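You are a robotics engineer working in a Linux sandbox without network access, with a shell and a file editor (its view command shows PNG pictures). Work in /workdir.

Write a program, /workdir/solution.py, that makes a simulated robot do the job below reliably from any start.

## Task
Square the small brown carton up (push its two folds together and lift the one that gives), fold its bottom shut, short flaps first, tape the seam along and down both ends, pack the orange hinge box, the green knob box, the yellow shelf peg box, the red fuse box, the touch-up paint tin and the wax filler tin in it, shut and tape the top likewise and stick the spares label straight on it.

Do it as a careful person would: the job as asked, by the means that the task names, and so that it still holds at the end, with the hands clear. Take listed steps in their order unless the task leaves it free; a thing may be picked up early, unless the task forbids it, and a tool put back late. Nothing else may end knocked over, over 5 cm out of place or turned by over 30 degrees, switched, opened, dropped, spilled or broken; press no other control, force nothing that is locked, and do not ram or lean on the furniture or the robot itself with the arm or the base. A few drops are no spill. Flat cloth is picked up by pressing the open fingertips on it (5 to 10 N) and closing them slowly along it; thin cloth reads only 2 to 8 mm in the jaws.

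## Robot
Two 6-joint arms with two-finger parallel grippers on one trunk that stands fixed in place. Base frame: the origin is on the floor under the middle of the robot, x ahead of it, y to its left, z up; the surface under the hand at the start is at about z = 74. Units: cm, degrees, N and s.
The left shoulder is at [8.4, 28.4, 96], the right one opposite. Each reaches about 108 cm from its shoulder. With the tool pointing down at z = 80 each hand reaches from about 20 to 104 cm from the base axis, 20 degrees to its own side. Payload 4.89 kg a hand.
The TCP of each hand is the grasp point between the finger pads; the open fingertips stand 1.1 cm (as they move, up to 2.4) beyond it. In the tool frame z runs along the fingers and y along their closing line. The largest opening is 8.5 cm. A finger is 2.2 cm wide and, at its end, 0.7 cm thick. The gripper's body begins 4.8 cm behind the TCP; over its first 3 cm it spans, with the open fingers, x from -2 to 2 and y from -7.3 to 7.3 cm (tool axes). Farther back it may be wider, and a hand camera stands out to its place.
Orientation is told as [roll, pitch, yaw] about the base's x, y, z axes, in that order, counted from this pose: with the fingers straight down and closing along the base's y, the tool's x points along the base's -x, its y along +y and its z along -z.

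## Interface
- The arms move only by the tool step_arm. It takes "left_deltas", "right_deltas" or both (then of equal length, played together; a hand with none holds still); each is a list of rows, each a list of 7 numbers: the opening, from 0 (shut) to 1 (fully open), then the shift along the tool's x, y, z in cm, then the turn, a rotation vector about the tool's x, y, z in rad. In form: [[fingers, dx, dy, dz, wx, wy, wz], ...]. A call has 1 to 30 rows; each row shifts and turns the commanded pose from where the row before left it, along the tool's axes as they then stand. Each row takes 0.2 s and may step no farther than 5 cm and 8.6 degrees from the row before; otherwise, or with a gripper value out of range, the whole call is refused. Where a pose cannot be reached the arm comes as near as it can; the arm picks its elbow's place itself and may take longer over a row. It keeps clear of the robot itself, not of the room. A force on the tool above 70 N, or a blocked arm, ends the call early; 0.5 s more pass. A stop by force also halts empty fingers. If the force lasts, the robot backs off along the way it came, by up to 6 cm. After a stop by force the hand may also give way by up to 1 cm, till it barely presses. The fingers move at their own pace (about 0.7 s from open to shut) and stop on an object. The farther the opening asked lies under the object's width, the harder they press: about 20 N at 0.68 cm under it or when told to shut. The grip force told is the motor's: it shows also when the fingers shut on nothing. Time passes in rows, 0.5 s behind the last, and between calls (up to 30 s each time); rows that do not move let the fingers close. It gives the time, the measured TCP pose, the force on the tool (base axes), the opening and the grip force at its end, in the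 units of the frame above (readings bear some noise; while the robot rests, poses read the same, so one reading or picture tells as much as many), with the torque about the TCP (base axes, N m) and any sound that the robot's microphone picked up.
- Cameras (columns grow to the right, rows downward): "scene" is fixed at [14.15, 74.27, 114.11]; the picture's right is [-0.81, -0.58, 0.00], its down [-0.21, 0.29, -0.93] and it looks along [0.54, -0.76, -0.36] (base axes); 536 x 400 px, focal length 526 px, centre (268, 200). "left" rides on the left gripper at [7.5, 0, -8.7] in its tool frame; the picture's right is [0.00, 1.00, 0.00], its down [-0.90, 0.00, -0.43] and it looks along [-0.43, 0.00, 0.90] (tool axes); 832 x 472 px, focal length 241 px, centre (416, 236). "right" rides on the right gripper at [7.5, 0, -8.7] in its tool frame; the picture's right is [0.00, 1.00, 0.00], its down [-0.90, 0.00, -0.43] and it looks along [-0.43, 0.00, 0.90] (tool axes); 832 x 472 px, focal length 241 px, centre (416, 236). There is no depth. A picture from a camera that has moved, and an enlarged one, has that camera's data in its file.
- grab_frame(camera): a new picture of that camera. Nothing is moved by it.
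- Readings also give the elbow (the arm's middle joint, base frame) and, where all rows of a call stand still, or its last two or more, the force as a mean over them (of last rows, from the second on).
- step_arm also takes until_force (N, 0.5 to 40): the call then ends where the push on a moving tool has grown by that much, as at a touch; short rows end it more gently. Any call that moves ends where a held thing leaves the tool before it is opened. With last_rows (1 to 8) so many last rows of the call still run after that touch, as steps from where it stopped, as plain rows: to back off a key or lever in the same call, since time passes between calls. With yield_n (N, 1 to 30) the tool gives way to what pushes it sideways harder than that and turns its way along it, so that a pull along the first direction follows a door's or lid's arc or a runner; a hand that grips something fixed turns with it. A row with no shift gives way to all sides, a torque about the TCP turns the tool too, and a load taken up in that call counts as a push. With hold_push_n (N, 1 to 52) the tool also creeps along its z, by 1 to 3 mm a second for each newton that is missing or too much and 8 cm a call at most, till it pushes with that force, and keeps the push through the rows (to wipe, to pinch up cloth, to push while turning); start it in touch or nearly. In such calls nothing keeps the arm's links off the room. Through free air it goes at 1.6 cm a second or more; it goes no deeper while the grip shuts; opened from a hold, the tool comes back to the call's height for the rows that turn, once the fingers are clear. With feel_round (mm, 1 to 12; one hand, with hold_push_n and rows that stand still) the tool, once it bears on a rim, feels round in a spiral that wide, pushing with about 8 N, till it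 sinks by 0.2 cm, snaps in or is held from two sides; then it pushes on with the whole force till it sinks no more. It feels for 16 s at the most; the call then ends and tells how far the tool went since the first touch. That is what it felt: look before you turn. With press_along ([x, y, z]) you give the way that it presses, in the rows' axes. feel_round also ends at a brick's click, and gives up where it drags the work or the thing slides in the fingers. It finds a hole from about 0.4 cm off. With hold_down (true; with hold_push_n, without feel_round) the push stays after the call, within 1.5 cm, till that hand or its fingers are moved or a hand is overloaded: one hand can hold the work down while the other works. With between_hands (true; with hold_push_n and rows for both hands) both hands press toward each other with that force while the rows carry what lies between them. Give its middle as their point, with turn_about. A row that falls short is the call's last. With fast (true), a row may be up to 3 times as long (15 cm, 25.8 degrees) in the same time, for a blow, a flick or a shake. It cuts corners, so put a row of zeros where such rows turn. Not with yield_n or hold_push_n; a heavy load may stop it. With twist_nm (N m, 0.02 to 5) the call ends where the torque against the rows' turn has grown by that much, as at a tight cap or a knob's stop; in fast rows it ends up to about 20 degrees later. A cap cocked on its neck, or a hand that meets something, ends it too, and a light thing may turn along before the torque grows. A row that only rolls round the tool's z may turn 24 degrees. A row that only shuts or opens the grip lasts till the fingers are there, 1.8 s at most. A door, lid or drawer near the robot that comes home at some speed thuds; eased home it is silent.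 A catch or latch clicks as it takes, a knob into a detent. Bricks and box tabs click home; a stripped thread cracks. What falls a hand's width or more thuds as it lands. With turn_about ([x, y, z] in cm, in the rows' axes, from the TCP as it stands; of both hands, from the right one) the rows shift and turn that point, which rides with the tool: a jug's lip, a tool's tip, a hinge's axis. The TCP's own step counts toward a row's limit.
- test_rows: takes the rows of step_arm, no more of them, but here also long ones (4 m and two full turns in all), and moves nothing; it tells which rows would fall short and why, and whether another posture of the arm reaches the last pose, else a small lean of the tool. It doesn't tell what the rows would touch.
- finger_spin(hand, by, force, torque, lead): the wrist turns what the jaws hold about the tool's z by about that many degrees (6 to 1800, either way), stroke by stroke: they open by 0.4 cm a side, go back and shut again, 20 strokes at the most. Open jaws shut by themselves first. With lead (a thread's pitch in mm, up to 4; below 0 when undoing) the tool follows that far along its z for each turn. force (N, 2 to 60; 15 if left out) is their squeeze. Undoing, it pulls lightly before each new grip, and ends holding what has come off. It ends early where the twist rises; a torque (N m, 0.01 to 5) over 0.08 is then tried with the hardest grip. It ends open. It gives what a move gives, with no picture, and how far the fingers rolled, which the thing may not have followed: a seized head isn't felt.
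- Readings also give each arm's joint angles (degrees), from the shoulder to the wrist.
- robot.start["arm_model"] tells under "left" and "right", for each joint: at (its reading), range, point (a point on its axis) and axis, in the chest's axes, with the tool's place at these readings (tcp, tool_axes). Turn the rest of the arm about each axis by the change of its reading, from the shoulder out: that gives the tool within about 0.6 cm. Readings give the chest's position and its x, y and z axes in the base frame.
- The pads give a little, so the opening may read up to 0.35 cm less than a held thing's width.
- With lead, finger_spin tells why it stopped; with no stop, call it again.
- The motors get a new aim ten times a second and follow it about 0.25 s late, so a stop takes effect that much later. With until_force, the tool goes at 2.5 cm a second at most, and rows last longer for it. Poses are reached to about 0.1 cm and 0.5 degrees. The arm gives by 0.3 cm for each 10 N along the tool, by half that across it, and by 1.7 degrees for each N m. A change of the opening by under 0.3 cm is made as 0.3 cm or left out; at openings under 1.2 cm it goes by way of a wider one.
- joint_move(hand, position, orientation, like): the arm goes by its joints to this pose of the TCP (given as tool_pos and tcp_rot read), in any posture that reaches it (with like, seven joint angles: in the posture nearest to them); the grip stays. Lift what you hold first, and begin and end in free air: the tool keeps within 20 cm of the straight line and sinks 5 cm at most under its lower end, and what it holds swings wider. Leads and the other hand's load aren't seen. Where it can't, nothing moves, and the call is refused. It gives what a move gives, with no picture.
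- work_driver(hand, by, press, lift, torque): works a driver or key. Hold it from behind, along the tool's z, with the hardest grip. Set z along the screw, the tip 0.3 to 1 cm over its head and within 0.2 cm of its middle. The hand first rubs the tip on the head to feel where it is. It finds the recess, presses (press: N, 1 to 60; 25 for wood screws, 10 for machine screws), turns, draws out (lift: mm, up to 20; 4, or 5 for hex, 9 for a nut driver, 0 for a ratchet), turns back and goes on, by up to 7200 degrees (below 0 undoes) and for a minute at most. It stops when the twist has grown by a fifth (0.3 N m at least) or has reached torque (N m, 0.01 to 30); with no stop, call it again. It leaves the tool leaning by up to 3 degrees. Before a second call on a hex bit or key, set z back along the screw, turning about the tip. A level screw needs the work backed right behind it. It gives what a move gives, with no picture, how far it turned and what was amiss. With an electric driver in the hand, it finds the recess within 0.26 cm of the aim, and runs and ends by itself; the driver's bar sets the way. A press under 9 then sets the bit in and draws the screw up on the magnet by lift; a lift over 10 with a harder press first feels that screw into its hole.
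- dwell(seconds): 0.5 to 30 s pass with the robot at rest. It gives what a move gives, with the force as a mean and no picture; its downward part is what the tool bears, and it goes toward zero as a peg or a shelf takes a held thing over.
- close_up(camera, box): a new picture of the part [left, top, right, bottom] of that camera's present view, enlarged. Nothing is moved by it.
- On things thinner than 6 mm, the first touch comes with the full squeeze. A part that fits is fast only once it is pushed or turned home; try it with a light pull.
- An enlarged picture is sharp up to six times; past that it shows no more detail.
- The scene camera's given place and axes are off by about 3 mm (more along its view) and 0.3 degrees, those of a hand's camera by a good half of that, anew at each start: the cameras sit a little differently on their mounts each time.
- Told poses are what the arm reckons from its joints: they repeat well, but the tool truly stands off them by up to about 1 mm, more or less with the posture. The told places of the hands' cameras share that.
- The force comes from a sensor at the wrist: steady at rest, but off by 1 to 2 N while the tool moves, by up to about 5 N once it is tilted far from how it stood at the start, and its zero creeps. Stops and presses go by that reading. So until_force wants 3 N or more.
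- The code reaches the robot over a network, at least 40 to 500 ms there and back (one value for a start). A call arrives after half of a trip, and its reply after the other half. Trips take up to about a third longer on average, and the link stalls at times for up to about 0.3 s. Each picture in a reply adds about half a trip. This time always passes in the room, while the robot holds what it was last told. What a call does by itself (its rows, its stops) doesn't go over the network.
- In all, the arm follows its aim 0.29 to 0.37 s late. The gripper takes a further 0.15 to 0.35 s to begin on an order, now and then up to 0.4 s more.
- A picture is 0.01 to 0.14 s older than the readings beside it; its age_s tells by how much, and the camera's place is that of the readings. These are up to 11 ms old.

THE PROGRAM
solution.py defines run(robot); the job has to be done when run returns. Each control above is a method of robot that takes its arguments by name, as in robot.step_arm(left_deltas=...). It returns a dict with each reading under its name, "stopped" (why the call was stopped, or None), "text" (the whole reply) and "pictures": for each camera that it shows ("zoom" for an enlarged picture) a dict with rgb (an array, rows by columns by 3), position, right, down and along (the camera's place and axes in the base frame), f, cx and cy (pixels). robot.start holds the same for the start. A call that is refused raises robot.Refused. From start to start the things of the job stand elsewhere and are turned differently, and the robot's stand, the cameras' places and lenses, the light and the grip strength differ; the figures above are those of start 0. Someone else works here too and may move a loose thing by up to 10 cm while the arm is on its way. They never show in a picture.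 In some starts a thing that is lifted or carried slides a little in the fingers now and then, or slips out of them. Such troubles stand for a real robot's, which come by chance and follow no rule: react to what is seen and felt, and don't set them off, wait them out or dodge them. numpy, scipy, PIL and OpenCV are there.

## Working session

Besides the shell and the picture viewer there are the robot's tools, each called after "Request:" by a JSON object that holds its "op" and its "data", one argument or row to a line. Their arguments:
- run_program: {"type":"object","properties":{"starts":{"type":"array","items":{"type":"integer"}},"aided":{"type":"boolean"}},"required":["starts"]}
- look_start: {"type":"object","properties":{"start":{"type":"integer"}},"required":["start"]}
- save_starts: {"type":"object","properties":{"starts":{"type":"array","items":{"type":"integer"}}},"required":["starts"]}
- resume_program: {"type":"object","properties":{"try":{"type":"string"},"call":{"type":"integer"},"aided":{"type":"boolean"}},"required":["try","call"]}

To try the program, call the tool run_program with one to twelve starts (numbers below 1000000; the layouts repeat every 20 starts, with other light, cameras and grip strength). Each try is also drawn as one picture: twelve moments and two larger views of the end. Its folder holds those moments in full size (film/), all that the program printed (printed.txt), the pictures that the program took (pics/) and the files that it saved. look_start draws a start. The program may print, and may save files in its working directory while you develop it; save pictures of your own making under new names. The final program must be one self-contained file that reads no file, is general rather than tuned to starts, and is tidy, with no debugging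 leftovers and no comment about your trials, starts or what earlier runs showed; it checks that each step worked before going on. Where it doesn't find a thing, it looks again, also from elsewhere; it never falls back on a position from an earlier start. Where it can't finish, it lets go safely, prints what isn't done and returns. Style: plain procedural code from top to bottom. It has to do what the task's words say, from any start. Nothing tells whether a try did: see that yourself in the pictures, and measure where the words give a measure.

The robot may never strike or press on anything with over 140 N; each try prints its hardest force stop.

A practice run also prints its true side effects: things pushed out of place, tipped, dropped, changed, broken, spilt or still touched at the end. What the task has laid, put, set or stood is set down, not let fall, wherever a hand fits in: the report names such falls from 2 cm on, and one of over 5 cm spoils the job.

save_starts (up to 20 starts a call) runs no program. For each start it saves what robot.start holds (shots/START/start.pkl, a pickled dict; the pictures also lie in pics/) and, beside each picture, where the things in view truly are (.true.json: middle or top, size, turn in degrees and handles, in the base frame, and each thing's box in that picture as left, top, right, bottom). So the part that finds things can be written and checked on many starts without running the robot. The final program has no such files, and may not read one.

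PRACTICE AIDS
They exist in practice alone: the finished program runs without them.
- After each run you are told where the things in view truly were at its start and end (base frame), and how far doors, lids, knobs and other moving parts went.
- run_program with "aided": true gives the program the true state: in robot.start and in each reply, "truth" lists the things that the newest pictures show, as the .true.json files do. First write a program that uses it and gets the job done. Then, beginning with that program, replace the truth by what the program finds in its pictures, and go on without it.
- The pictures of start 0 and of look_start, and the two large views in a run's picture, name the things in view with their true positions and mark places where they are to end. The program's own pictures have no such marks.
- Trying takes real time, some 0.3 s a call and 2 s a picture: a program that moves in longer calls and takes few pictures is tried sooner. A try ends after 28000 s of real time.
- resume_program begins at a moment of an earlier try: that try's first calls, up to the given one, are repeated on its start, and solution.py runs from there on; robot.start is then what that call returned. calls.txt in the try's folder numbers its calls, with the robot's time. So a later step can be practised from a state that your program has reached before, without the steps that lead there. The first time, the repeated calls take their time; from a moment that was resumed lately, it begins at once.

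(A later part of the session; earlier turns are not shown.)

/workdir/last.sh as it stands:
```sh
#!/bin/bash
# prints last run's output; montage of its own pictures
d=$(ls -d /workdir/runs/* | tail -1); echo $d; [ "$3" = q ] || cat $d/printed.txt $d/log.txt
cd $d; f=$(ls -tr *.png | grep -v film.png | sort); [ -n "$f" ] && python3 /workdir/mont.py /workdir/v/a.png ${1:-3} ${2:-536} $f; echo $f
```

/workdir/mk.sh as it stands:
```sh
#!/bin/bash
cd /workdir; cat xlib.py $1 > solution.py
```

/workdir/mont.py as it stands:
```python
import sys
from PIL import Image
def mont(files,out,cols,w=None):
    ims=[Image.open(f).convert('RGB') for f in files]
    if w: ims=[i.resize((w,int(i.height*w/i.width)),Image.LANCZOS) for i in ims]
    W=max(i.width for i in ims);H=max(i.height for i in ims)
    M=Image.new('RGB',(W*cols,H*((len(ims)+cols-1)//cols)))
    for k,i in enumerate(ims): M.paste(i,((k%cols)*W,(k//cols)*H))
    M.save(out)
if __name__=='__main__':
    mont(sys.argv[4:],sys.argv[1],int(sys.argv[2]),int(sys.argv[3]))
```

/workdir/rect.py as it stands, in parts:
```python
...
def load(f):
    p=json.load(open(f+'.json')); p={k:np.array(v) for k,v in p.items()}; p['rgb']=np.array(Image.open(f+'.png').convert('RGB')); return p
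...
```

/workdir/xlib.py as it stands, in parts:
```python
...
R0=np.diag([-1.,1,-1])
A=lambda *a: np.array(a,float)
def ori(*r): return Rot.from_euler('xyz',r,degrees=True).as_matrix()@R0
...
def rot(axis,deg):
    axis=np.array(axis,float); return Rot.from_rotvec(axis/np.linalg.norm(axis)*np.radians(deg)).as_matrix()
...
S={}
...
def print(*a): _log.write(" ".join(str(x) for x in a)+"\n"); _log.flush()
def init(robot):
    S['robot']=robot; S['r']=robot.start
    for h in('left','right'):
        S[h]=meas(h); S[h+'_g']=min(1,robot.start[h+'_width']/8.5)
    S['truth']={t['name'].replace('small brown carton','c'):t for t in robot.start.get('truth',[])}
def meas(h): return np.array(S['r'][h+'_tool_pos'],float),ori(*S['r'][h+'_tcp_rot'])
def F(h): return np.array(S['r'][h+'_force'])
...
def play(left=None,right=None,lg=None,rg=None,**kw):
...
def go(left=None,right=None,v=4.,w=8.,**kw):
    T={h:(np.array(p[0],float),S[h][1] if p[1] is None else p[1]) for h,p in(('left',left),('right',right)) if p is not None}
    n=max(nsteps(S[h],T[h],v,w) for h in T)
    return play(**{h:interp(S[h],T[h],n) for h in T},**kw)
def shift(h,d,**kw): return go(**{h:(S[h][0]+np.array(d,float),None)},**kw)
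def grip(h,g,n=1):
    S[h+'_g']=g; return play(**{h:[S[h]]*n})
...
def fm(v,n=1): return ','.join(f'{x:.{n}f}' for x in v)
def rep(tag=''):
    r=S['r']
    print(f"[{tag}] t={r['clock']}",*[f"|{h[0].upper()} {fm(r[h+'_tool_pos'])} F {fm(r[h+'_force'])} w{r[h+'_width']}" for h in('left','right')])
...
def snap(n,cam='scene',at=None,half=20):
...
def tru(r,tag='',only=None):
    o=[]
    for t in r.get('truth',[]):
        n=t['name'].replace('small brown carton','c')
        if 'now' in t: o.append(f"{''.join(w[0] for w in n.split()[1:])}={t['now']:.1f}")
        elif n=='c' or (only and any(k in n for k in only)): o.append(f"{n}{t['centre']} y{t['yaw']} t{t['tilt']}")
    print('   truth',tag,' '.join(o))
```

View /workdir/v/b.png

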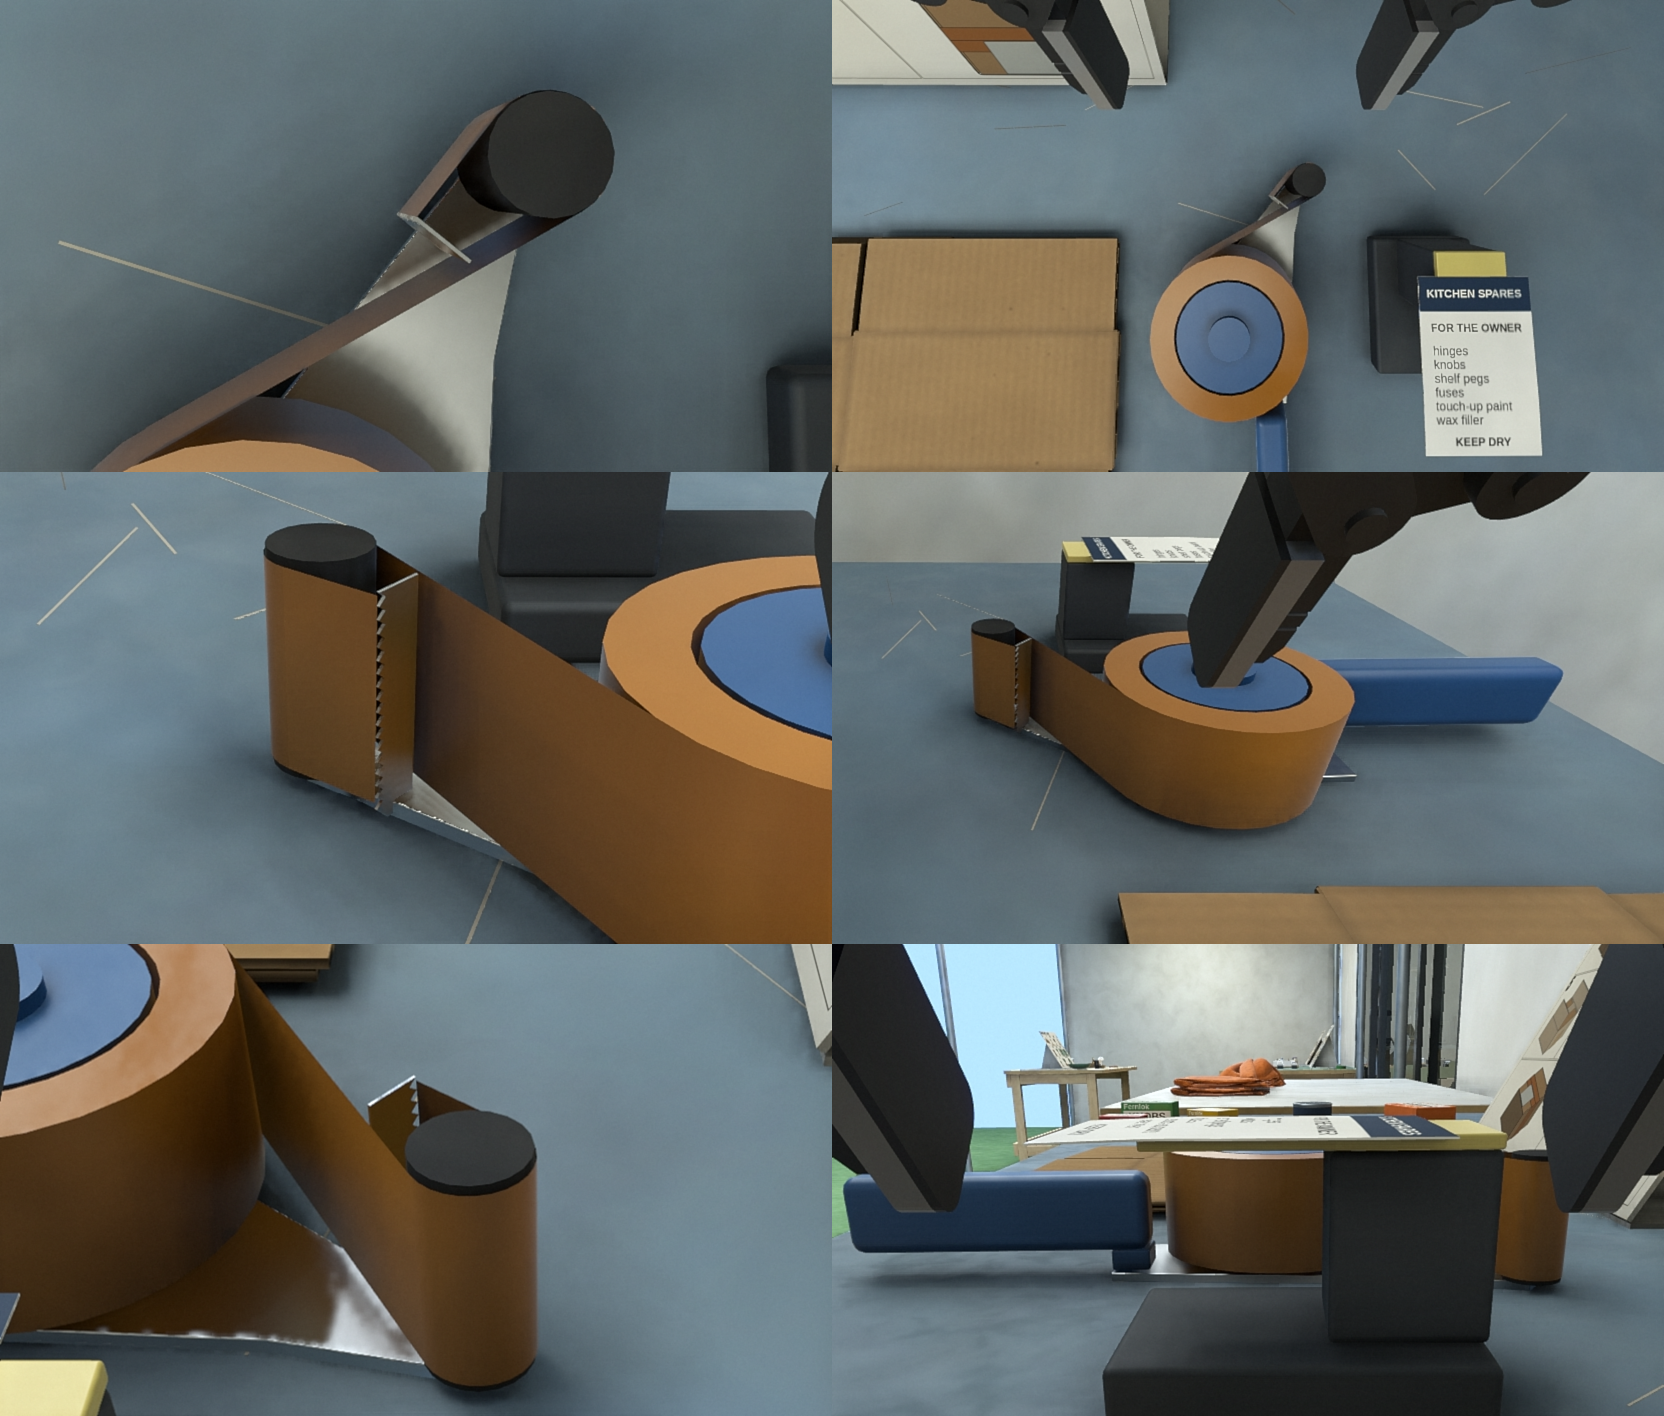

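View /workdir/v/a.png

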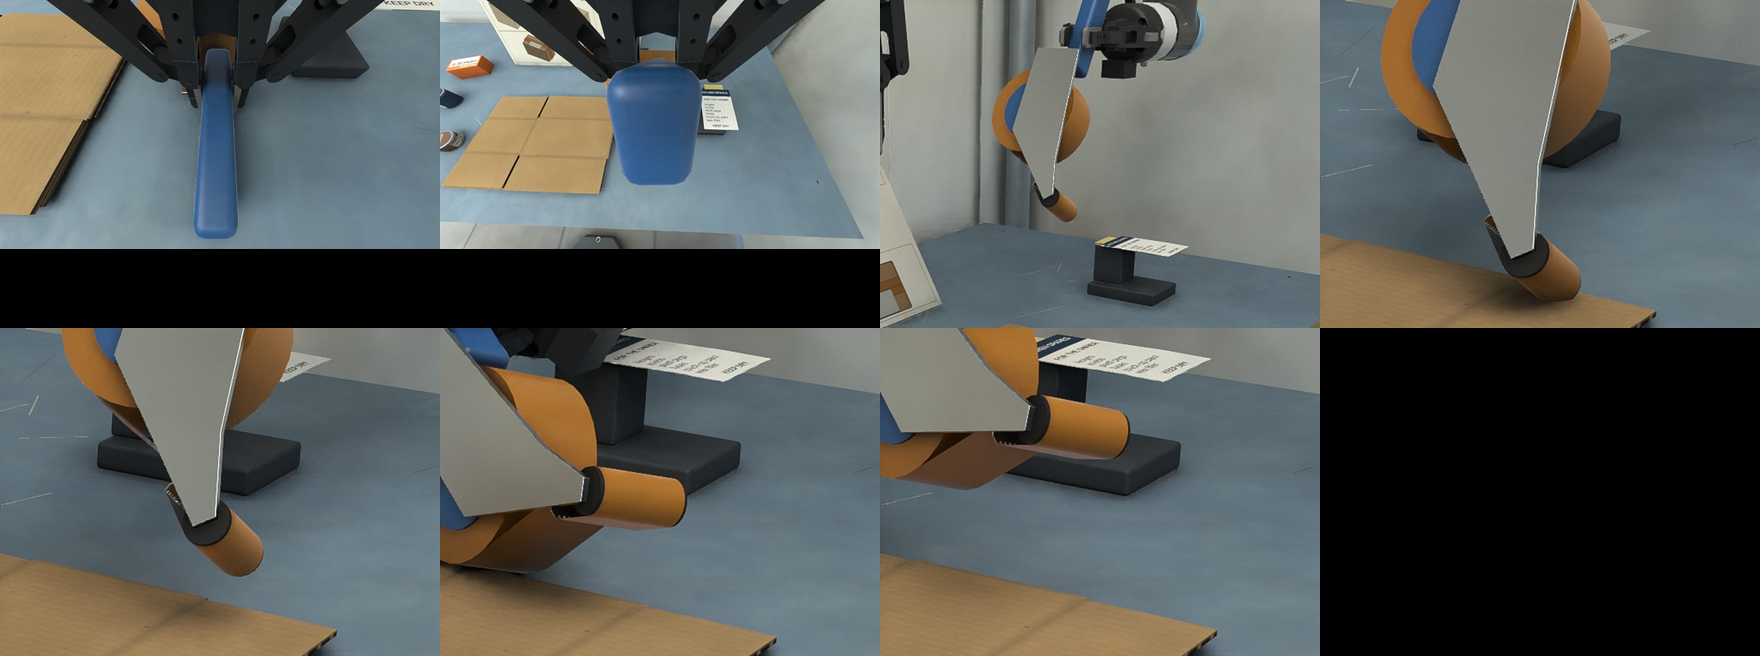

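```bash
cd /workdir && ls runs/002_start0 runs/002_start0/pics runs/003_start0 runs/003_start0/pics runs/004_start0; cat runs/015_start0/log.txt; cat runs/015_start0/printed.txt; python3 -c "
import pickle;d=pickle.load(open('shots/0/start.pkl','rb'));print(d.keys());print(d['text'][:3000])"
```

```text
runs/002_start0:
calls.txt
carton_scene.png
film
film.png
gun_right.png
gun_scene.png
p1.png
p1z.png
p2.png
p2z.png
p3.png
p3z.png
pics
poster.png
printed.txt
solution.py

runs/002_start0/pics:
000_left.json
000_left.png
000_right.json
000_right.png
000_scene.json
000_scene.png
001_zoom.json
001_zoom.png
002_zoom.json
002_zoom.png
003_zoom.json
003_zoom.png
004_zoom.json
004_zoom.png
006_right.json
006_right.png
007_zoom.json
007_zoom.png
010_right.json
010_right.png
011_zoom.json
011_zoom.png
013_right.json
013_right.png
014_zoom.json
014_zoom.png

runs/003_start0:
calls.txt
film
film.png
g1.png
g1b.png
g2.png
g2b.png
g3.png
g3b.png
l1.png
p1.png
p1a.png
p1b.png
p1c.png
p1d.png
pics
printed.txt
solution.py

runs/003_start0/pics:
000_left.json
000_left.png
000_right.json
000_right.png
000_scene.json
000_scene.png
002_right.json
002_right.png
003_zoom.json
003_zoom.png
004_zoom.json
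004_zoom.png
005_zoom.json
005_zoom.png
006_zoom.json
006_zoom.png
009_right.json
009_right.png
010_zoom.json
010_zoom.png
011_right.json
011_right.png
012_zoom.json
012_zoom.png
014_right.json
014_right.png
015_zoom.json
015_zoom.png
016_right.json
016_right.png
018_zoom.json
018_zoom.png
022_right.json
022_right.png
023_zoom.json
023_zoom.png
024_right.json
024_right.png
025_zoom.json
025_zoom.png
028_right.json
028_right.png
029_zoom.json
029_zoom.png

runs/004_start0:
a.png
calls.txt
film
film.png
pics
printed.txt
solution.py
2.2 19.9
2.2 19.7
[lifted] t=10.0 |L 51.1,36.2,106.6 F -0.4,0.4,-0.2 w8.52 |R 60.6,-36.7,97.2 F 0.7,0.1,-4.3 w2.2
[-0.13, 0.4, -0.01]
   truth  c[63.5, 0.2, 74.2] y-90.0 t0 blue tape gun[66.3, -34.7, 93.6] y3.0 t37 rw=2.0 rbf=-0.0 bw=178.0 bbf=0.0 btf=0.0
[turned] t=14.5 |L 51.1,36.2,106.6 F 0.1,0.0,0.0 w8.52 |R 71.5,-32.3,110.1 F -4.7,4.4,-1.7 w2.2
[-0.63, 0.06, -0.7]
   truth  c[63.5, 0.2, 74.2] y-90.0 t0 blue tape gun[73.2, -29.3, 104.2] y90.0 t120 btf=0.0 rw=2.0 bw=178.0 rbf=-0.0 bbf=0.0
   stopped: stopped in row 14 (right hand): the force on the tool changed by as mu
[touch] t=19.7 |L 51.1,36.2,106.6 F -0.3,-0.2,-0.1 w8.52 |R 71.5,-32.3,94.9 F -4.9,4.3,-1.4 w2.2
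[press] t=20.6 |L 51.0,36.2,106.6 F -0.3,0.0,0.0 w8.52 |R 71.5,-32.4,94.7 F -4.0,3.6,6.2 w2.2
[roll] t=22.6 |L 51.1,36.2,106.6 F 0.2,-0.4,0.0 w8.52 |R 68.5,-32.3,94.6 F -4.3,3.8,3.0 w2.2
[roll] t=24.5 |L 51.1,36.2,106.6 F -0.2,0.0,-0.4 w8.52 |R 65.6,-32.4,94.6 F -3.8,4.3,2.4 w2.2
[roll] t=26.5 |L 51.1,36.2,106.6 F 0.0,-0.1,-0.3 w8.52 |R 62.5,-32.3,94.5 F -4.0,4.1,0.6 w2.2
[roll] t=28.4 |L 51.1,36.2,106.6 F 0.1,0.0,0.0 w8.52 |R 59.5,-32.3,94.5 F -3.7,4.3,-1.0 w2.2
[up] t=30.7 |L 51.1,36.2,106.6 F 0.0,-0.3,0.1 w8.52 |R 59.5,-32.3,97.6 F -4.3,4.2,-1.9 w2.2
[b15] t=32.7 |L 51.1,36.2,106.6 F 0.0,0.0,-0.1 w8.52 |R 64.6,-32.2,96.7 F -4.4,4.5,-1.3 w2.2
[b30] t=34.5 |L 51.1,36.2,106.6 F -0.5,-0.1,-0.3 w8.52 |R 69.1,-32.3,93.9 F -4.6,4.5,-1.0 w2.2
[b45] t=36.2 |L 51.1,36.2,106.6 F -0.3,0.2,-0.3 w8.52 |R 72.8,-32.2,90.0 F -4.7,4.7,-1.3 w2.2
[b60] t=38.2 |L 51.0,36.2,106.6 F -0.3,0.2,-0.3 w8.52 |R 75.3,-32.3,85.9 F 0.8,3.2,22.2 w2.32
[up] t=41.6 |L 51.1,36.2,106.6 F 0.0,0.5,-0.4 w8.52 |R 75.3,-32.3,91.3 F -4.1,4.1,-1.6 w2.2
[{'name': 'small brown carton', 'centre': [63.5, 0.3, 74.2], 'size': [21.0, 10.1, 0.4], 'yaw': -90.0, 'tilt': 0, 'foot_top_z': [74.0, 74.3]}, {'name': 'orange hinge box', 'centre': [85.9, 25.4, 75.8], 'size': [8.5, 5.0, 3.6], 'yaw': 108.0, 'tilt': 0, 'foot_top_z': [74.0, 77.6]}, {'name': 'small brown carton inside', 'top': [59.0, 0.3, 81.6], 'size': [19.8, 13.3], 'yaw': -90.0}, {'name': 'green knob box', 'centre': [52.3, 38.0, 75.8], 'size': [7.0, 3.6, 3.6], 'yaw': -6.0, 'tilt': 0, 'foot_top_z': [74.0, 77.6]}, {'name': 'yellow shelf peg box', 'centre': [60.7, 36.8, 75.3], 'size': [5.5, 4.0, 2.6], 'yaw': -38.0, 'tilt': 0, 'foot_top_z': [74.0, 76.6]}, {'name': 'red fuse box', 'centre': [51.3, 24.7, 75.4], 'size': [5.0, 3.0, 2.8], 'yaw': 172.0, 'tilt': 0, 'foot_top_z':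 [74.0, 76.8]}, {'name': 'touch-up paint tin', 'centre': [73.4, 24.5, 76.0], 'size': [4.6, 4.6, 4.0], 'yaw': -132.0, 'tilt': 0, 'foot_top_z': [74.0, 78.0]}, {'name': 'wax filler tin', 'centre': [61.2, 15.6, 75.2], 'size': [5.0, 5.0, 2.4], 'yaw': 25.0, 'tilt': 0, 'foot_top_z': [74.0, 76.4]}, {'name': 'spares label', 'centre': [69.3, -49.5, 81.5], 'size': [7.0, 10.5, 0.0], 'yaw': -90.0, 'tilt': 0, 'foot_top_z': [81.4, 81.6]}, {'name': 'blue tape gun', 'centre': [71.1, -29.1, 86.8], 'size': [30.7, 12.5, 5.8], 'yaw': 143.0, 'tilt': 105, 'foot_top_z': [74.1, 99.5], 'handles': [[77.0, -34.1, 92.3]]}, {'name': 'label dispenser', 'centre': [70.7, -49.5, 77.7], 'size': [8.0, 10.5, 7.5], 'yaw': -90.0, 'tilt': 0, 'foot_top_z': [74.0, 81.5]}, {'name': 'small brown carton back top flap', 'centre': [72.3, -14.2, 75.1], 'handles': [[75.1, -14.2, 75.1]], 'moves': 'turns', 'axis': [0.0, 1.0, 0.0], 'pivot': [68.6, -14.2, 75.1], 'now': 0.0, 'shut_open': [90.0, 0.0]}, {'name': 'small brown carton right wall', 'centre': [63.5, -17.5, 74.4], 'moves': 'turns', 'axis': [-1.0, 0.0, 0.0], 'pivot': [63.5, -10.2, 74.3], 'now': 2.0, 'shut_open': [90.0, 0.0]}, {'name': 'small brown carton back wall', 'centre': [63.5, -14.2, 75.1], 'moves': 'turns', 'axis': [-1.0, 0.0, 0.0], 'pivot': [63.5, -24.7, 74.9], 'now': 178.0, 'shut_open': [90.0, 0.0]}, {'name': 'small brown carton right bottom flap', 'centre': [55.1, -17.5, 74.4], 'handles': [[52.3, -15.2, 74.3]], 'moves': 'turns', 'axis': [0.0, 1.0, -0.03], 'pivot': [58.8, -17.5, 74.4], 'now': 0.0, 'shut_open': [90.0, 0.0]}, {'name': 'small brown carton back bottom flap', 'centre': [54.7, -14.2, 75.0], 'handles': [[51.9, -17.6, 75.0]], 'moves': 'turns', 'axis': [0.0, -1.0, 0.0], 'pivot': [58.4, -14.2, 75.1], 'now': 0.4, 'shut_open': [90.0, 0.0]}]
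dict_keys(['stopped', 'text', 'clock', 'left_tool_pos', 'left_tcp_rot', 'left_force', 'left_moment', 'left_width', 'left_gripper_force', 'left_joint angles', 'left_elbow', 'right_tool_pos', 'right_tcp_rot', 'right_force', 'right_moment', 'right_width', 'right_gripper_force', 'right_joint angles', 'right_elbow', 'chest position', 'chest axes', 'pictures', 'arm_model'])
clock: 0.0
left_tool_pos: [51.06, 36.21, 106.62]
left_tcp_rot: [0.0, 0.0, -0.1]
left_force: [0.0, 0.0, 0.0]
left_moment: [0.0, 0.0, 0.0]
left_width: 8.52
left_gripper_force: 0.0
left_joint angles: [-9.8, -6.9, 0.0, 107.7, 100.8, 90.0, -9.9]
left_elbow: [1.11, 40.4, 138.19]
right_tool_pos: [52.68, -19.02, 106.98]
right_tcp_rot: [0.0, 0.0, 0.0]
right_force: [0.0, 0.0, 0.0]
right_moment: [0.0, 0.0, 0.0]
right_width: 8.52
right_gripper_force: 0.1
right_joint angles: [11.3, 2.4, 0.0, 98.3, 100.7, 90.0, 11.3]
right_elbow: [7.6, -41.0, 138.49]
chest position: [-0.01, 0.02, 95.99]
chest axes: [[1.0, 0.0, 0.0], [0.0, 1.0, 0.0], [0.0, 0.0, 1.0]]
```

```bash
cd /workdir && python3 mont.py v/a.png 2 832 runs/003_start0/p1a.png runs/003_start0/p1b.png runs/003_start0/p1c.png runs/003_start0/p1d.png
```

```text
(no output)
```

View /workdir/v/a.png

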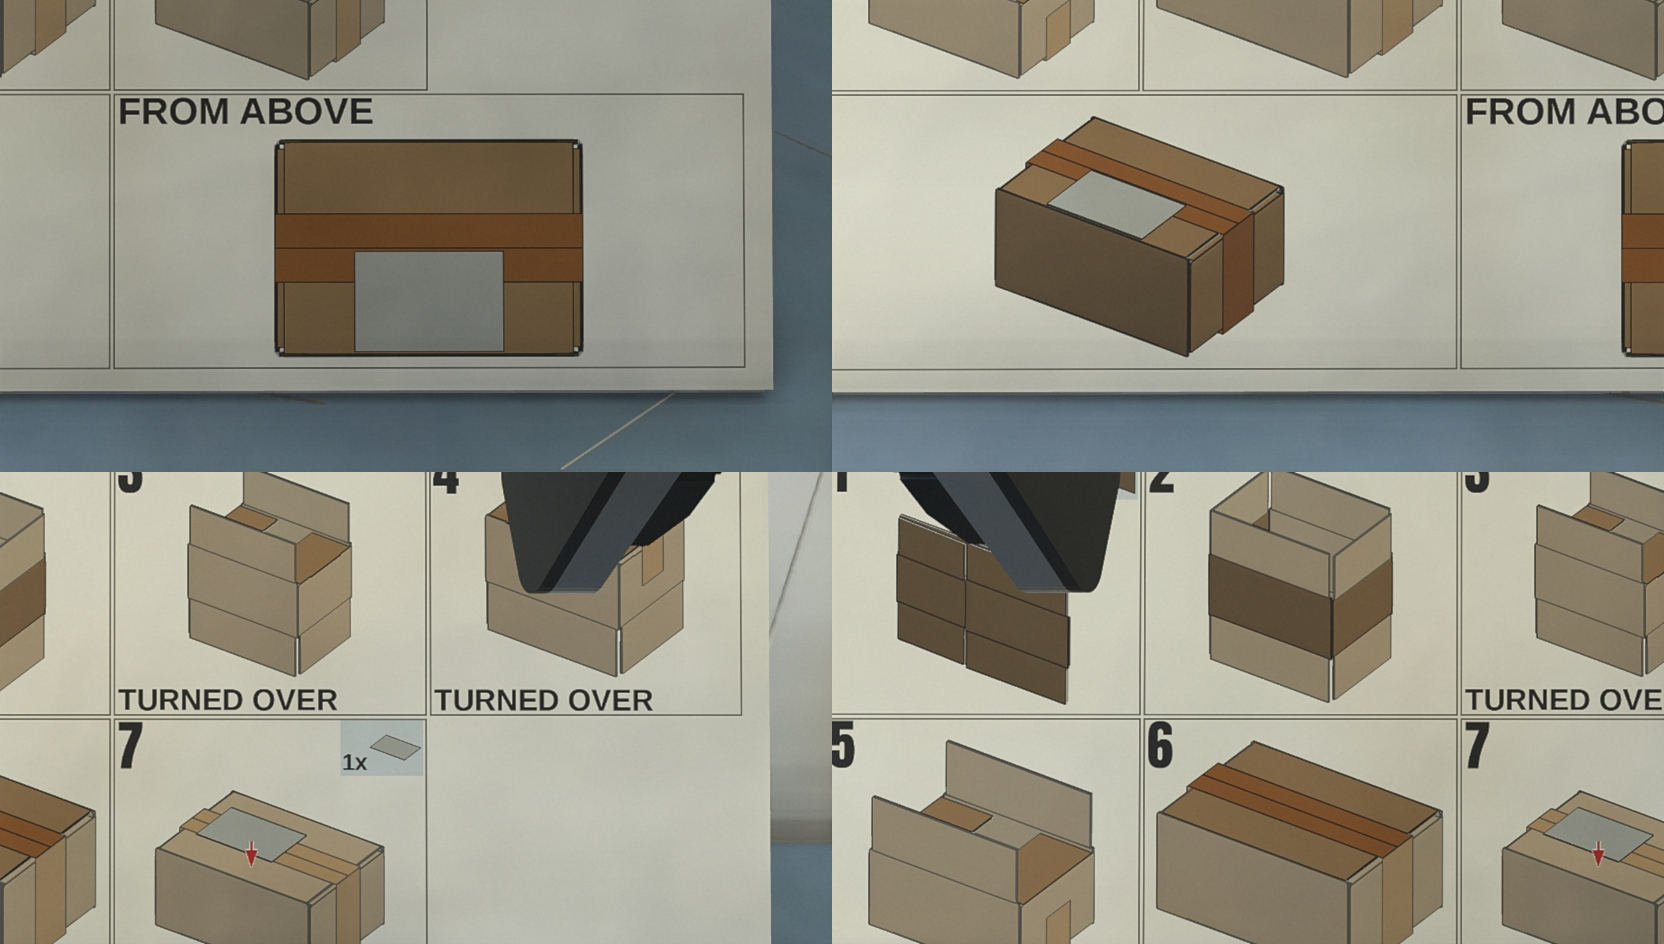

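```bash
cd /workdir && cat > e3.py <<'EOF'
def run(robot):
    init(robot)
    g=S['truth']['blue tape gun']; G=rot(Z,g['yaw']); H=np.array(g['handles'][0])
    GU=4
    p=H+G@A(GU,.4,0); R=G@R0
    go(right=(p+A(0,0,12),R),rg=.55)
    go(right=(p,R),v=2)
    for o in (.3,.24,.2,.16,.13,.11,.09,.07,.05,.03,.01):
        r=grip('right',o,3); print(o,r['right_width'],r['right_gripper_force'])
    grip('right',.4,3)
    for o in (.11,):
        r=grip('right',o,3); print(o,r['right_width'],r['right_gripper_force'])
    shift('right',[0,0,10],v=1); rep('lifted'); print(S['r']['right_moment'])
    tru(snap('a1',at=H+A(10,0,10)),only=['gun'])
    robot.dwell(seconds=10)
    tru(snap('a2',at=H+A(10,0,10)),only=['gun'])
    shift('right',[0,0,-10],v=1,until_force=8)
EOF
./mk.sh e3.py
```

```text
(no output)
```

Request:
{"op": "run_program", "data": {
  "starts": [0],
  "aided": true
}}

```text
start 0: the program ran to its end; ended at 43 s after 21 calls; force stops 0; side effects: spares gun is still touched; picture: runs/016_start0/film.png
truly, at the start (base frame, cm): small brown carton middle [63.5, 0.2, 74.2], turned -90.0 degrees; orange hinge box middle [85.9, 25.4, 75.8], turned 108.0 degrees; small brown carton inside top [59.0, 0.2, 81.6], turned -90.0 degrees; green knob box middle [52.3, 38.0, 75.8], turned -6.0 degrees; yellow shelf peg box middle [60.7, 36.8, 75.3], turned -38.0 degrees; red fuse box middle [51.3, 24.7, 75.4], turned 172.0 degrees; touch-up paint tin middle [73.4, 24.5, 76.0], turned -132.0 degrees; wax filler tin middle [61.2, 15.6, 75.2], turned 25.0 degrees; spares label middle [69.3, -49.5, 81.5], turned -90.0 degrees; small brown carton back bottom flap middle [54.7, -14.2, 75.1], turned to 0.0 degrees (shut 90.0, open 0.0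); small brown carton right bottom flap middle [55.1, -17.5, 74.4], turned to -0.0 degrees (shut 90.0, open 0.0); small brown carton back wall middle [63.5, -14.2, 75.1], turned to 178.0 degrees (shut 90.0, open 0.0); blue tape gun middle [66.4, -35.1, 76.9], turned 2.0 degrees; small brown carton back top flap middle [72.3, -14.2, 75.1], turned to 0.0 degrees (shut 90.0, open 0.0); small brown carton front bottom flap middle [54.7, 0.2, 74.2], turned to 0.0 degrees (shut 90.0, open 0.0); small brown carton left bottom flap middle [55.1, 3.5, 74.8], turned to 0.0 degrees (shut 90.0, open 0.0)
truly, at the end (base frame, cm): small brown carton middle [63.5, 0.2, 74.2], turned -90.0 degrees; orange hinge box middle [85.9, 25.4, 75.8], turned 108.0 degrees; small brown carton inside top [59.0, 0.2, 81.6], turned -90.0 degrees; green knob box middle [52.3, 38.0, 75.8], turned -6.0 degrees; yellow shelf peg box middle [60.7, 36.8, 75.3], turned -38.0 degrees; red fuse box middle [51.3, 24.7, 75.4], turned 172.0 degrees; touch-up paint tin middle [73.4, 24.5, 76.0], turned -132.0 degrees; wax filler tin middle [61.2, 15.6, 75.2], turned 25.0 degrees; spares label middle [69.3, -49.5, 81.5], turned -90.0 degrees; blue tape gun middle [66.4, -34.7, 77.0], turned 2.0 degrees; label dispenser middle [70.7, -49.5, 77.7], turned -90.0 degrees; small brown carton right wall middle [63.5, -17.5, 74.4], turned to 2.0 degrees (shut 90.0, open 0.0); small brown carton right bottom flap middle [55.1, -17.5, 74.4], turned to -0.0 degrees (shut 90.0, open 0.0); small brown carton back wall middle [63.5, -14.2, 75.1], turned to 178.0 degrees (shut 90.0, open 0.0); small brown carton back bottom flap middle [54.7, -14.2, 75.1], turned to 0.0 degrees (shut 90.0, open 0.0); small brown carton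 back top flap middle [72.3, -14.2, 75.1], turned to 0.0 degrees (shut 90.0, open 0.0)
truly, parts that move: small brown carton back bottom flap turns from 90 (shut) to 0 (open) degrees: 0 at the start, 0 to 0 on the way, 0 at the end; small brown carton right bottom flap turns from 90 (shut) to 0 (open) degrees: -0 at the start, -0 to -0 on the way, -0 at the end; small brown carton back wall turns from 90 (shut) to 0 (open) degrees: 178 at the start, 178 to 178 on the way, 178 at the end; small brown carton back top flap turns from 90 (shut) to 0 (open) degrees: 0 at the start, 0 to 0 on the way, 0 at the end; small brown carton front bottom flap turns from 90 (shut) to 0 (open) degrees: 0 at the start, 0 to 0 on the way, 0 at the end; small brown carton left bottom flap turns from 90 (shut) to 0 (open) degrees: 0 at the start, 0 to 0 on the way, 0 at the end; small brown carton right wall turns from 90 (shut) to 0 (open) degrees: 2 at the start, 2 to 2 on the way, 2 at the end
```

```bash
cd /workdir && ./last.sh 2 536
```

```text
/workdir/runs/016_start0
0.3 2.56 0.5
0.24 2.2 2.9
0.2 2.2 10.6
0.16 2.2 19.6
0.13 2.2 19.5
0.11 2.2 19.5
0.09 2.16 19.7
0.07 2.2 19.3
0.05 2.2 19.1
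0.03 2.2 19.4
0.01 2.2 18.8
0.11 2.2 20.2
[lifted] t=26.8 |L 51.1,36.2,106.6 F -0.4,0.6,-0.4 w8.52 |R 61.1,-36.6,86.9 F -0.1,-0.3,-2.3 w2.2
[-0.04, 0.16, 0.01]
   truth  c[63.5, 0.2, 74.2] y-90.0 t0 blue tape gun[66.5, -34.7, 84.1] y2.0 t32 rbf=-0.0 bw=178.0 bbf=0.0 btf=0.0 fbf=0.0
   truth  c[63.5, 0.2, 74.2] y-90.0 t0 blue tape gun[66.5, -34.8, 84.1] y2.0 t32 rbf=-0.0 bw=178.0 bbf=0.0 btf=0.0 fbf=0.0
a1.png a2.png
```

```bash
cd /workdir
cat > glib.py <<'EOF'
ROLLER=A(23.7,-3.1,0)
def gun_truth():
    g=S['truth']['blue tape gun']; return np.array(g['handles'][0]),np.array(g['centre']),g['yaw'],g['tilt']
def pick_gun(GU=3.5):
    g=S['truth']['blue tape gun']; G=rot(Z,g['yaw']); H=np.array(g['handles'][0])
    p=H+G@A(GU,.4,.3); R=G@R0
    go(right=(p+A(0,0,12),R),rg=.55)
    go(right=(p,R),v=2)
    grip('right',0)
    S['gun_home']=(p,R)
    nose=H+G@A(24.5,.4,-2.9)
    play(right=[(nose+G@rot(Y,a)@G.T@(p-nose),R) for a in np.arange(2,40,2)])
    shift('right',[0,0,8],v=1)
    tru(snap(None,'right'),only=['gun'])
    H2,C2,yaw,tilt=gun_truth()
    G2=rot(Z,g['yaw'])@rot(Y,tilt); q,Rq=meas('right')
    S['rel']=(G2.T@(q-H2),G2.T@Rq); print('rel',S['rel'][0],tilt,G2.T@(C2-H2))
def gpose(c,t,phi):
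    t=np.array(t,float); s,k=np.sin(np.radians(phi)),np.cos(np.radians(phi))
    u=-Z*k+t*s; v=-Z*s-t*k; G=np.column_stack([u,v,np.cross(u,v)])
    return np.array(c,float)+G@(S['rel'][0]-ROLLER),G@S['rel'][1]
def zero(h): S[h+'0']=F(h); S[h+'m0']=np.array(S['r'][h+'_moment'])
def rr(tag,h='right'):
    t=S['r']['text']; snd=t[t.find('sound'):][:80] if 'sound' in t else ''
    print(f"[{tag}] p {fm(meas(h)[0]-S[h][0],2)} dF {fm(F(h)-S[h+'0'])} dM {fm(np.array(S['r'][h+'_moment'])-S[h+'m0'],2)} w{S['r'][h+'_width']}",snd)
EOF
cat > mk.sh <<'EOF'
#!/bin/bash
cd /workdir; cat xlib.py glib.py $1 > solution.py
EOF
cat > e4.py <<'EOF'
def run(robot):
    init(robot)
    pick_gun()
    t=-X
    go(left=(A(63.5,4,90),rot(X,30)@ori(0,0,90)),lg=0)
    go(left=(A(63.5,4,77.5),rot(X,30)@ori(0,0,90)))
    shift('left',[0,0,-2],v=.3,until_force=5); shift('left',[0,0,-.4],v=.3); rep('hold')
    c=A(73,-14,77.5)
    go(right=gpose(c+A(0,0,8),t,0)); go(right=gpose(c,t,0)); zero('right'); rr('above')
    r=snap('a0',at=c+A(0,0,6),half=14); print([x for x in r['truth'] if 'gun' in x['name']])
    shift('right',[0,0,-3],v=.2,until_force=4); rr('touch'); print(meas('right')[0]-gpose(c,t,0)[0])
    shift('right',[0,0,-.3],v=.3); rr('press')
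    for i in range(5):
        shift('right',[-2,0,0],v=.5); rr('roll')
    r=snap('a1',at=c+A(-5,0,0),half=8); print([x for x in r['truth'] if 'tape' in x['name']])
    for i in range(3):
        shift('right',[0,0,1.5],v=.5); rr('up')
    r=snap('a2',at=c+A(-5,0,0),half=8); print([x for x in r['truth'] if 'tape' in x['name']])
EOF
./mk.sh e4.py
```

```text
(no output)
```

Request:
{"op": "run_program", "data": {
  "starts": [0],
  "aided": true
}}

```text
start 0: the program ran to its end; ended at 39 s after 26 calls; force stops 0; side effects: spares carton left is still touched; spares gun is still touched; picture: runs/017_start0/film.png
truly, at the start (base frame, cm): small brown carton middle [63.5, 0.2, 74.2], turned -90.0 degrees; orange hinge box middle [85.9, 25.4, 75.8], turned 108.0 degrees; small brown carton inside top [59.0, 0.2, 81.6], turned -90.0 degrees; green knob box middle [52.3, 38.0, 75.8], turned -6.0 degrees; yellow shelf peg box middle [60.7, 36.8, 75.3], turned -38.0 degrees; red fuse box middle [51.3, 24.7, 75.4], turned 172.0 degrees; touch-up paint tin middle [73.4, 24.5, 76.0], turned -132.0 degrees; wax filler tin middle [61.2, 15.6, 75.2], turned 25.0 degrees; spares label middle [69.3, -49.5, 81.5], turned -90.0 degrees; small brown carton back bottom flap middle [54.7, -14.2, 75.1], turned to 0.0 degrees (shut 90.0, open 0.0); small brown carton right bottom flap middle [55.1, -17.5, 74.4], turned to -0.0 degrees (shut 90.0, open 0.0); small brown carton back wall middle [63.5, -14.2, 75.1], turned to 178.0 degrees (shut 90.0, open 0.0); blue tape gun middle [66.4, -35.1, 76.9], turned 2.0 degrees; small brown carton back top flap middle [72.3, -14.2, 75.1], turned to 0.0 degrees (shut 90.0, open 0.0); small brown carton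 front bottom flap middle [54.7, 0.2, 74.2], turned to 0.0 degrees (shut 90.0, open 0.0); small brown carton left bottom flap middle [55.1, 3.5, 74.8], turned to 0.0 degrees (shut 90.0, open 0.0)
truly, at the end (base frame, cm): small brown carton middle [63.5, 0.2, 74.2], turned -90.0 degrees; orange hinge box middle [85.9, 25.4, 75.8], turned 108.0 degrees; small brown carton inside top [59.1, 0.2, 81.6], turned -90.0 degrees; green knob box middle [52.3, 38.0, 75.8], turned -6.0 degrees; yellow shelf peg box middle [60.7, 36.8, 75.3], turned -38.0 degrees; red fuse box middle [51.3, 24.7, 75.4], turned 172.0 degrees; touch-up paint tin middle [73.4, 24.5, 76.0], turned -132.0 degrees; wax filler tin middle [61.2, 15.6, 75.2], turned 25.0 degrees; spares label middle [69.3, -49.5, 81.5], turned -90.0 degrees; small brown carton left wall middle [63.5, 3.5, 74.8], turned to 2.0 degrees (shut 90.0, open 0.0); small brown carton left top flap middle [71.9, 3.5, 74.8], turned to 0.0 degrees (shut 90.0, open 0.0); small brown carton left bottom flap middle [55.1, 3.5, 74.8], turned to 0.0 degrees (shut 90.0, open 0.0); blue tape gun middle [69.6, -14.0, 90.6], turned -100.0 degrees; small brown carton front top flap middle [72.3, 0.2, 74.2], turned to 0.0 degrees (shut 90.0, open 0.0); small brown carton front bottom flap middle [54.8, 0.2, 74.2], turned to 0.0 degrees (shut 90.0, open 0.0); small brown carton back wall middle [63.5, -14.3, 75.1], turned to 178.0 degrees (shut 90.0, open 0.0)
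truly, parts that move: small brown carton back bottom flap turns from 90 (shut) to 0 (open) degrees: 0 at the start, 0 to 0 on the way, 0 at the end; small brown carton right bottom flap turns from 90 (shut) to 0 (open) degrees: -0 at the start, -0 to -0 on the way, -0 at the end; small brown carton back wall turns from 90 (shut) to 0 (open) degrees: 178 at the start, 178 to 178 on the way, 178 at the end; small brown carton back top flap turns from 90 (shut) to 0 (open) degrees: 0 at the start, 0 to 0 on the way, 0 at the end; small brown carton front bottom flap turns from 90 (shut) to 0 (open) degrees: 0 at the start, 0 to 0 on the way, 0 at the end; small brown carton left bottom flap turns from 90 (shut) to 0 (open) degrees: 0 at the start, 0 to 0 on the way, 0 at the end; small brown carton front top flap turns from 90 (shut) to 0 (open) degrees: 0 at the start, 0 to 0 on the way, 0 at the end; small brown carton right wall turns from 90 (shut) to 0 (open) degrees: 2 at the start, 2 to 2 on the way, 2 at the end
```

```bash
cd /workdir && ./last.sh 3 536
```

```text
/workdir/runs/017_start0
   truth  c[63.5, 0.2, 74.2] y-90.0 t0 blue tape gun[72.7, -34.5, 93.8] y2.0 t37 rw=2.0 bw=178.0 btf=0.0 rbf=-0.0 bbf=0.0
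rel [ 2.52  0.   -0.59] 37 [9.33 1.74 0.02]
   stopped: stopped in row 3 (left hand): the force on the tool changed by as much
[hold] t=19.7 |L 63.5,4.0,77.5 F -1.7,3.6,10.5 w0.0 |R 67.0,-36.4,97.4 F 0.5,0.0,-4.2 w2.2
[above] p -0.01,0.05,-0.01 dF 0.0,0.0,0.0 dM 0.00,0.00,0.00 w2.2 
[{'name': 'blue tape gun', 'centre': [77.8, -14.0, 91.8], 'size': [30.7, 12.5, 5.8], 'yaw': -100.0, 'tilt': 90, 'foot_top_z': [76.5, 107.2], 'handles': [[76.1, -13.9, 101.2]]}]
   stopped: stopped in row 9 (right hand): the force on the tool changed by as muc
[touch] p 0.00,0.00,0.00 dF 0.1,0.5,0.9 dM -0.01,0.06,0.00 w2.2 
[ 0.03  0.05 -1.29]
[press] p -0.06,-0.06,0.30 dF 0.9,0.0,6.9 dM 0.09,0.07,-0.03 w2.2 
[roll] p 0.00,-0.06,0.32 dF 1.4,0.2,6.9 dM 0.11,0.07,0.01 w2.2 
[roll] p 0.06,-0.05,0.34 dF 1.5,0.0,7.3 dM 0.14,0.09,0.00 w2.2 
[roll] p 0.00,-0.09,0.34 dF 1.4,-0.2,7.1 dM 0.10,0.14,0.04 w2.2 
[roll] p 0.02,-0.05,0.32 dF 1.1,0.1,6.6 dM 0.12,0.07,-0.01 w2.2 
[roll] p 1.73,-0.05,0.32 dF 1.2,-0.2,7.3 dM 0.12,0.09,-0.01 w2.2 
[{'name': 'blue tape gun', 'centre': [69.6, -14.0, 90.6], 'size': [30.7, 12.5, 5.8], 'yaw': -95.0, 'tilt': 90, 'foot_top_z': [75.2, 106.0], 'handles': [[67.9, -14.0, 99.9]]}]
[up] p 1.73,-0.06,-1.18 dF 1.5,-0.1,7.5 dM 0.10,0.10,0.02 w2.2 
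[up] p 1.73,-0.06,-2.68 dF 1.3,-0.2,7.3 dM 0.11,0.10,0.01 w2.2 
[up] p 1.73,-0.06,-4.18 dF 1.3,-0.2,7.2 dM 0.13,0.11,0.00 w2.2 
[{'name': 'blue tape gun', 'centre': [69.6, -14.0, 90.6], 'size': [30.7, 12.5, 5.8], 'yaw': -100.0, 'tilt': 90, 'foot_top_z': [75.2, 106.0], 'handles': [[67.9, -14.0, 99.9]]}]
a0.png a1.png a2.png
```

View /workdir/v/a.png

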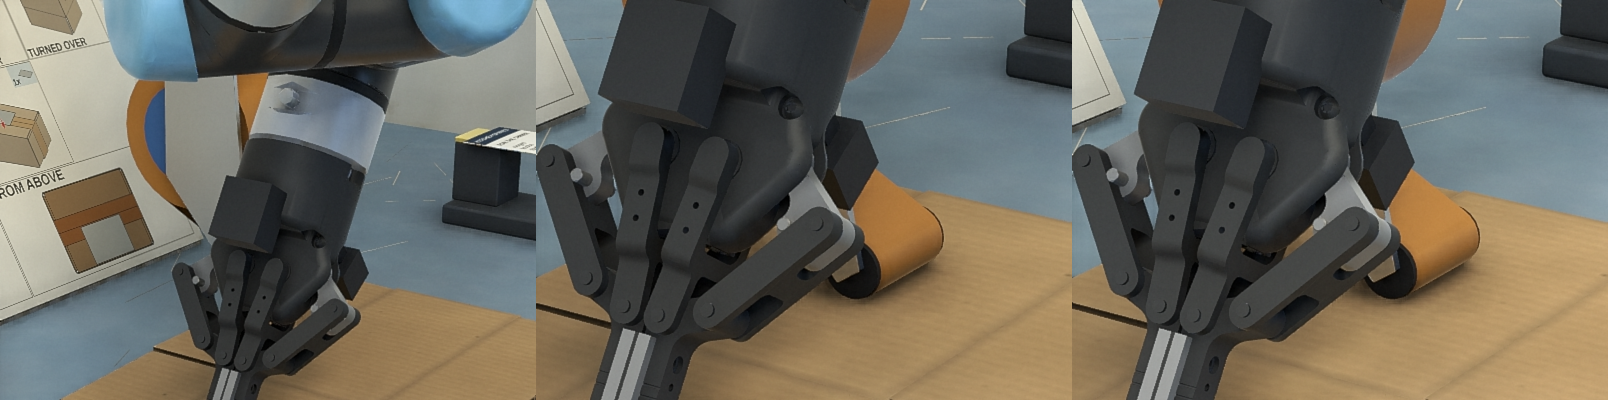

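```bash
cd /workdir && cat runs/017_start0/calls.txt | cut -c1-200; ls runs/017_start0/film
```

```text
1 2.1 s step_arm
2 4.0 s step_arm
3 5.6 s step_arm
4 10.1 s step_arm
5 12.5 s step_arm
6 12.6 s grab_frame
7 15.8 s step_arm
8 17.4 s step_arm
9 18.5 s step_arm
10 19.7 s step_arm
11 23.0 s step_arm
12 24.1 s step_arm
13 24.3 s grab_frame
14 24.5 s close_up
15 27.1 s step_arm
16 28.1 s step_arm
17 29.6 s step_arm
18 31.2 s step_arm
19 32.7 s step_arm
20 34.3 s step_arm
21 35.4 s step_arm
22 35.6 s close_up
23 36.7 s step_arm
24 37.6 s step_arm
25 38.6 s step_arm
26 38.7 s close_up
00_0s.png
01_6s.png
02_6s.png
03_12s.png
04_19s.png
05_24s.png
06_24s.png
07_24s.png
08_30s.png
09_35s.png
10_35s.png
11_39s.png
```

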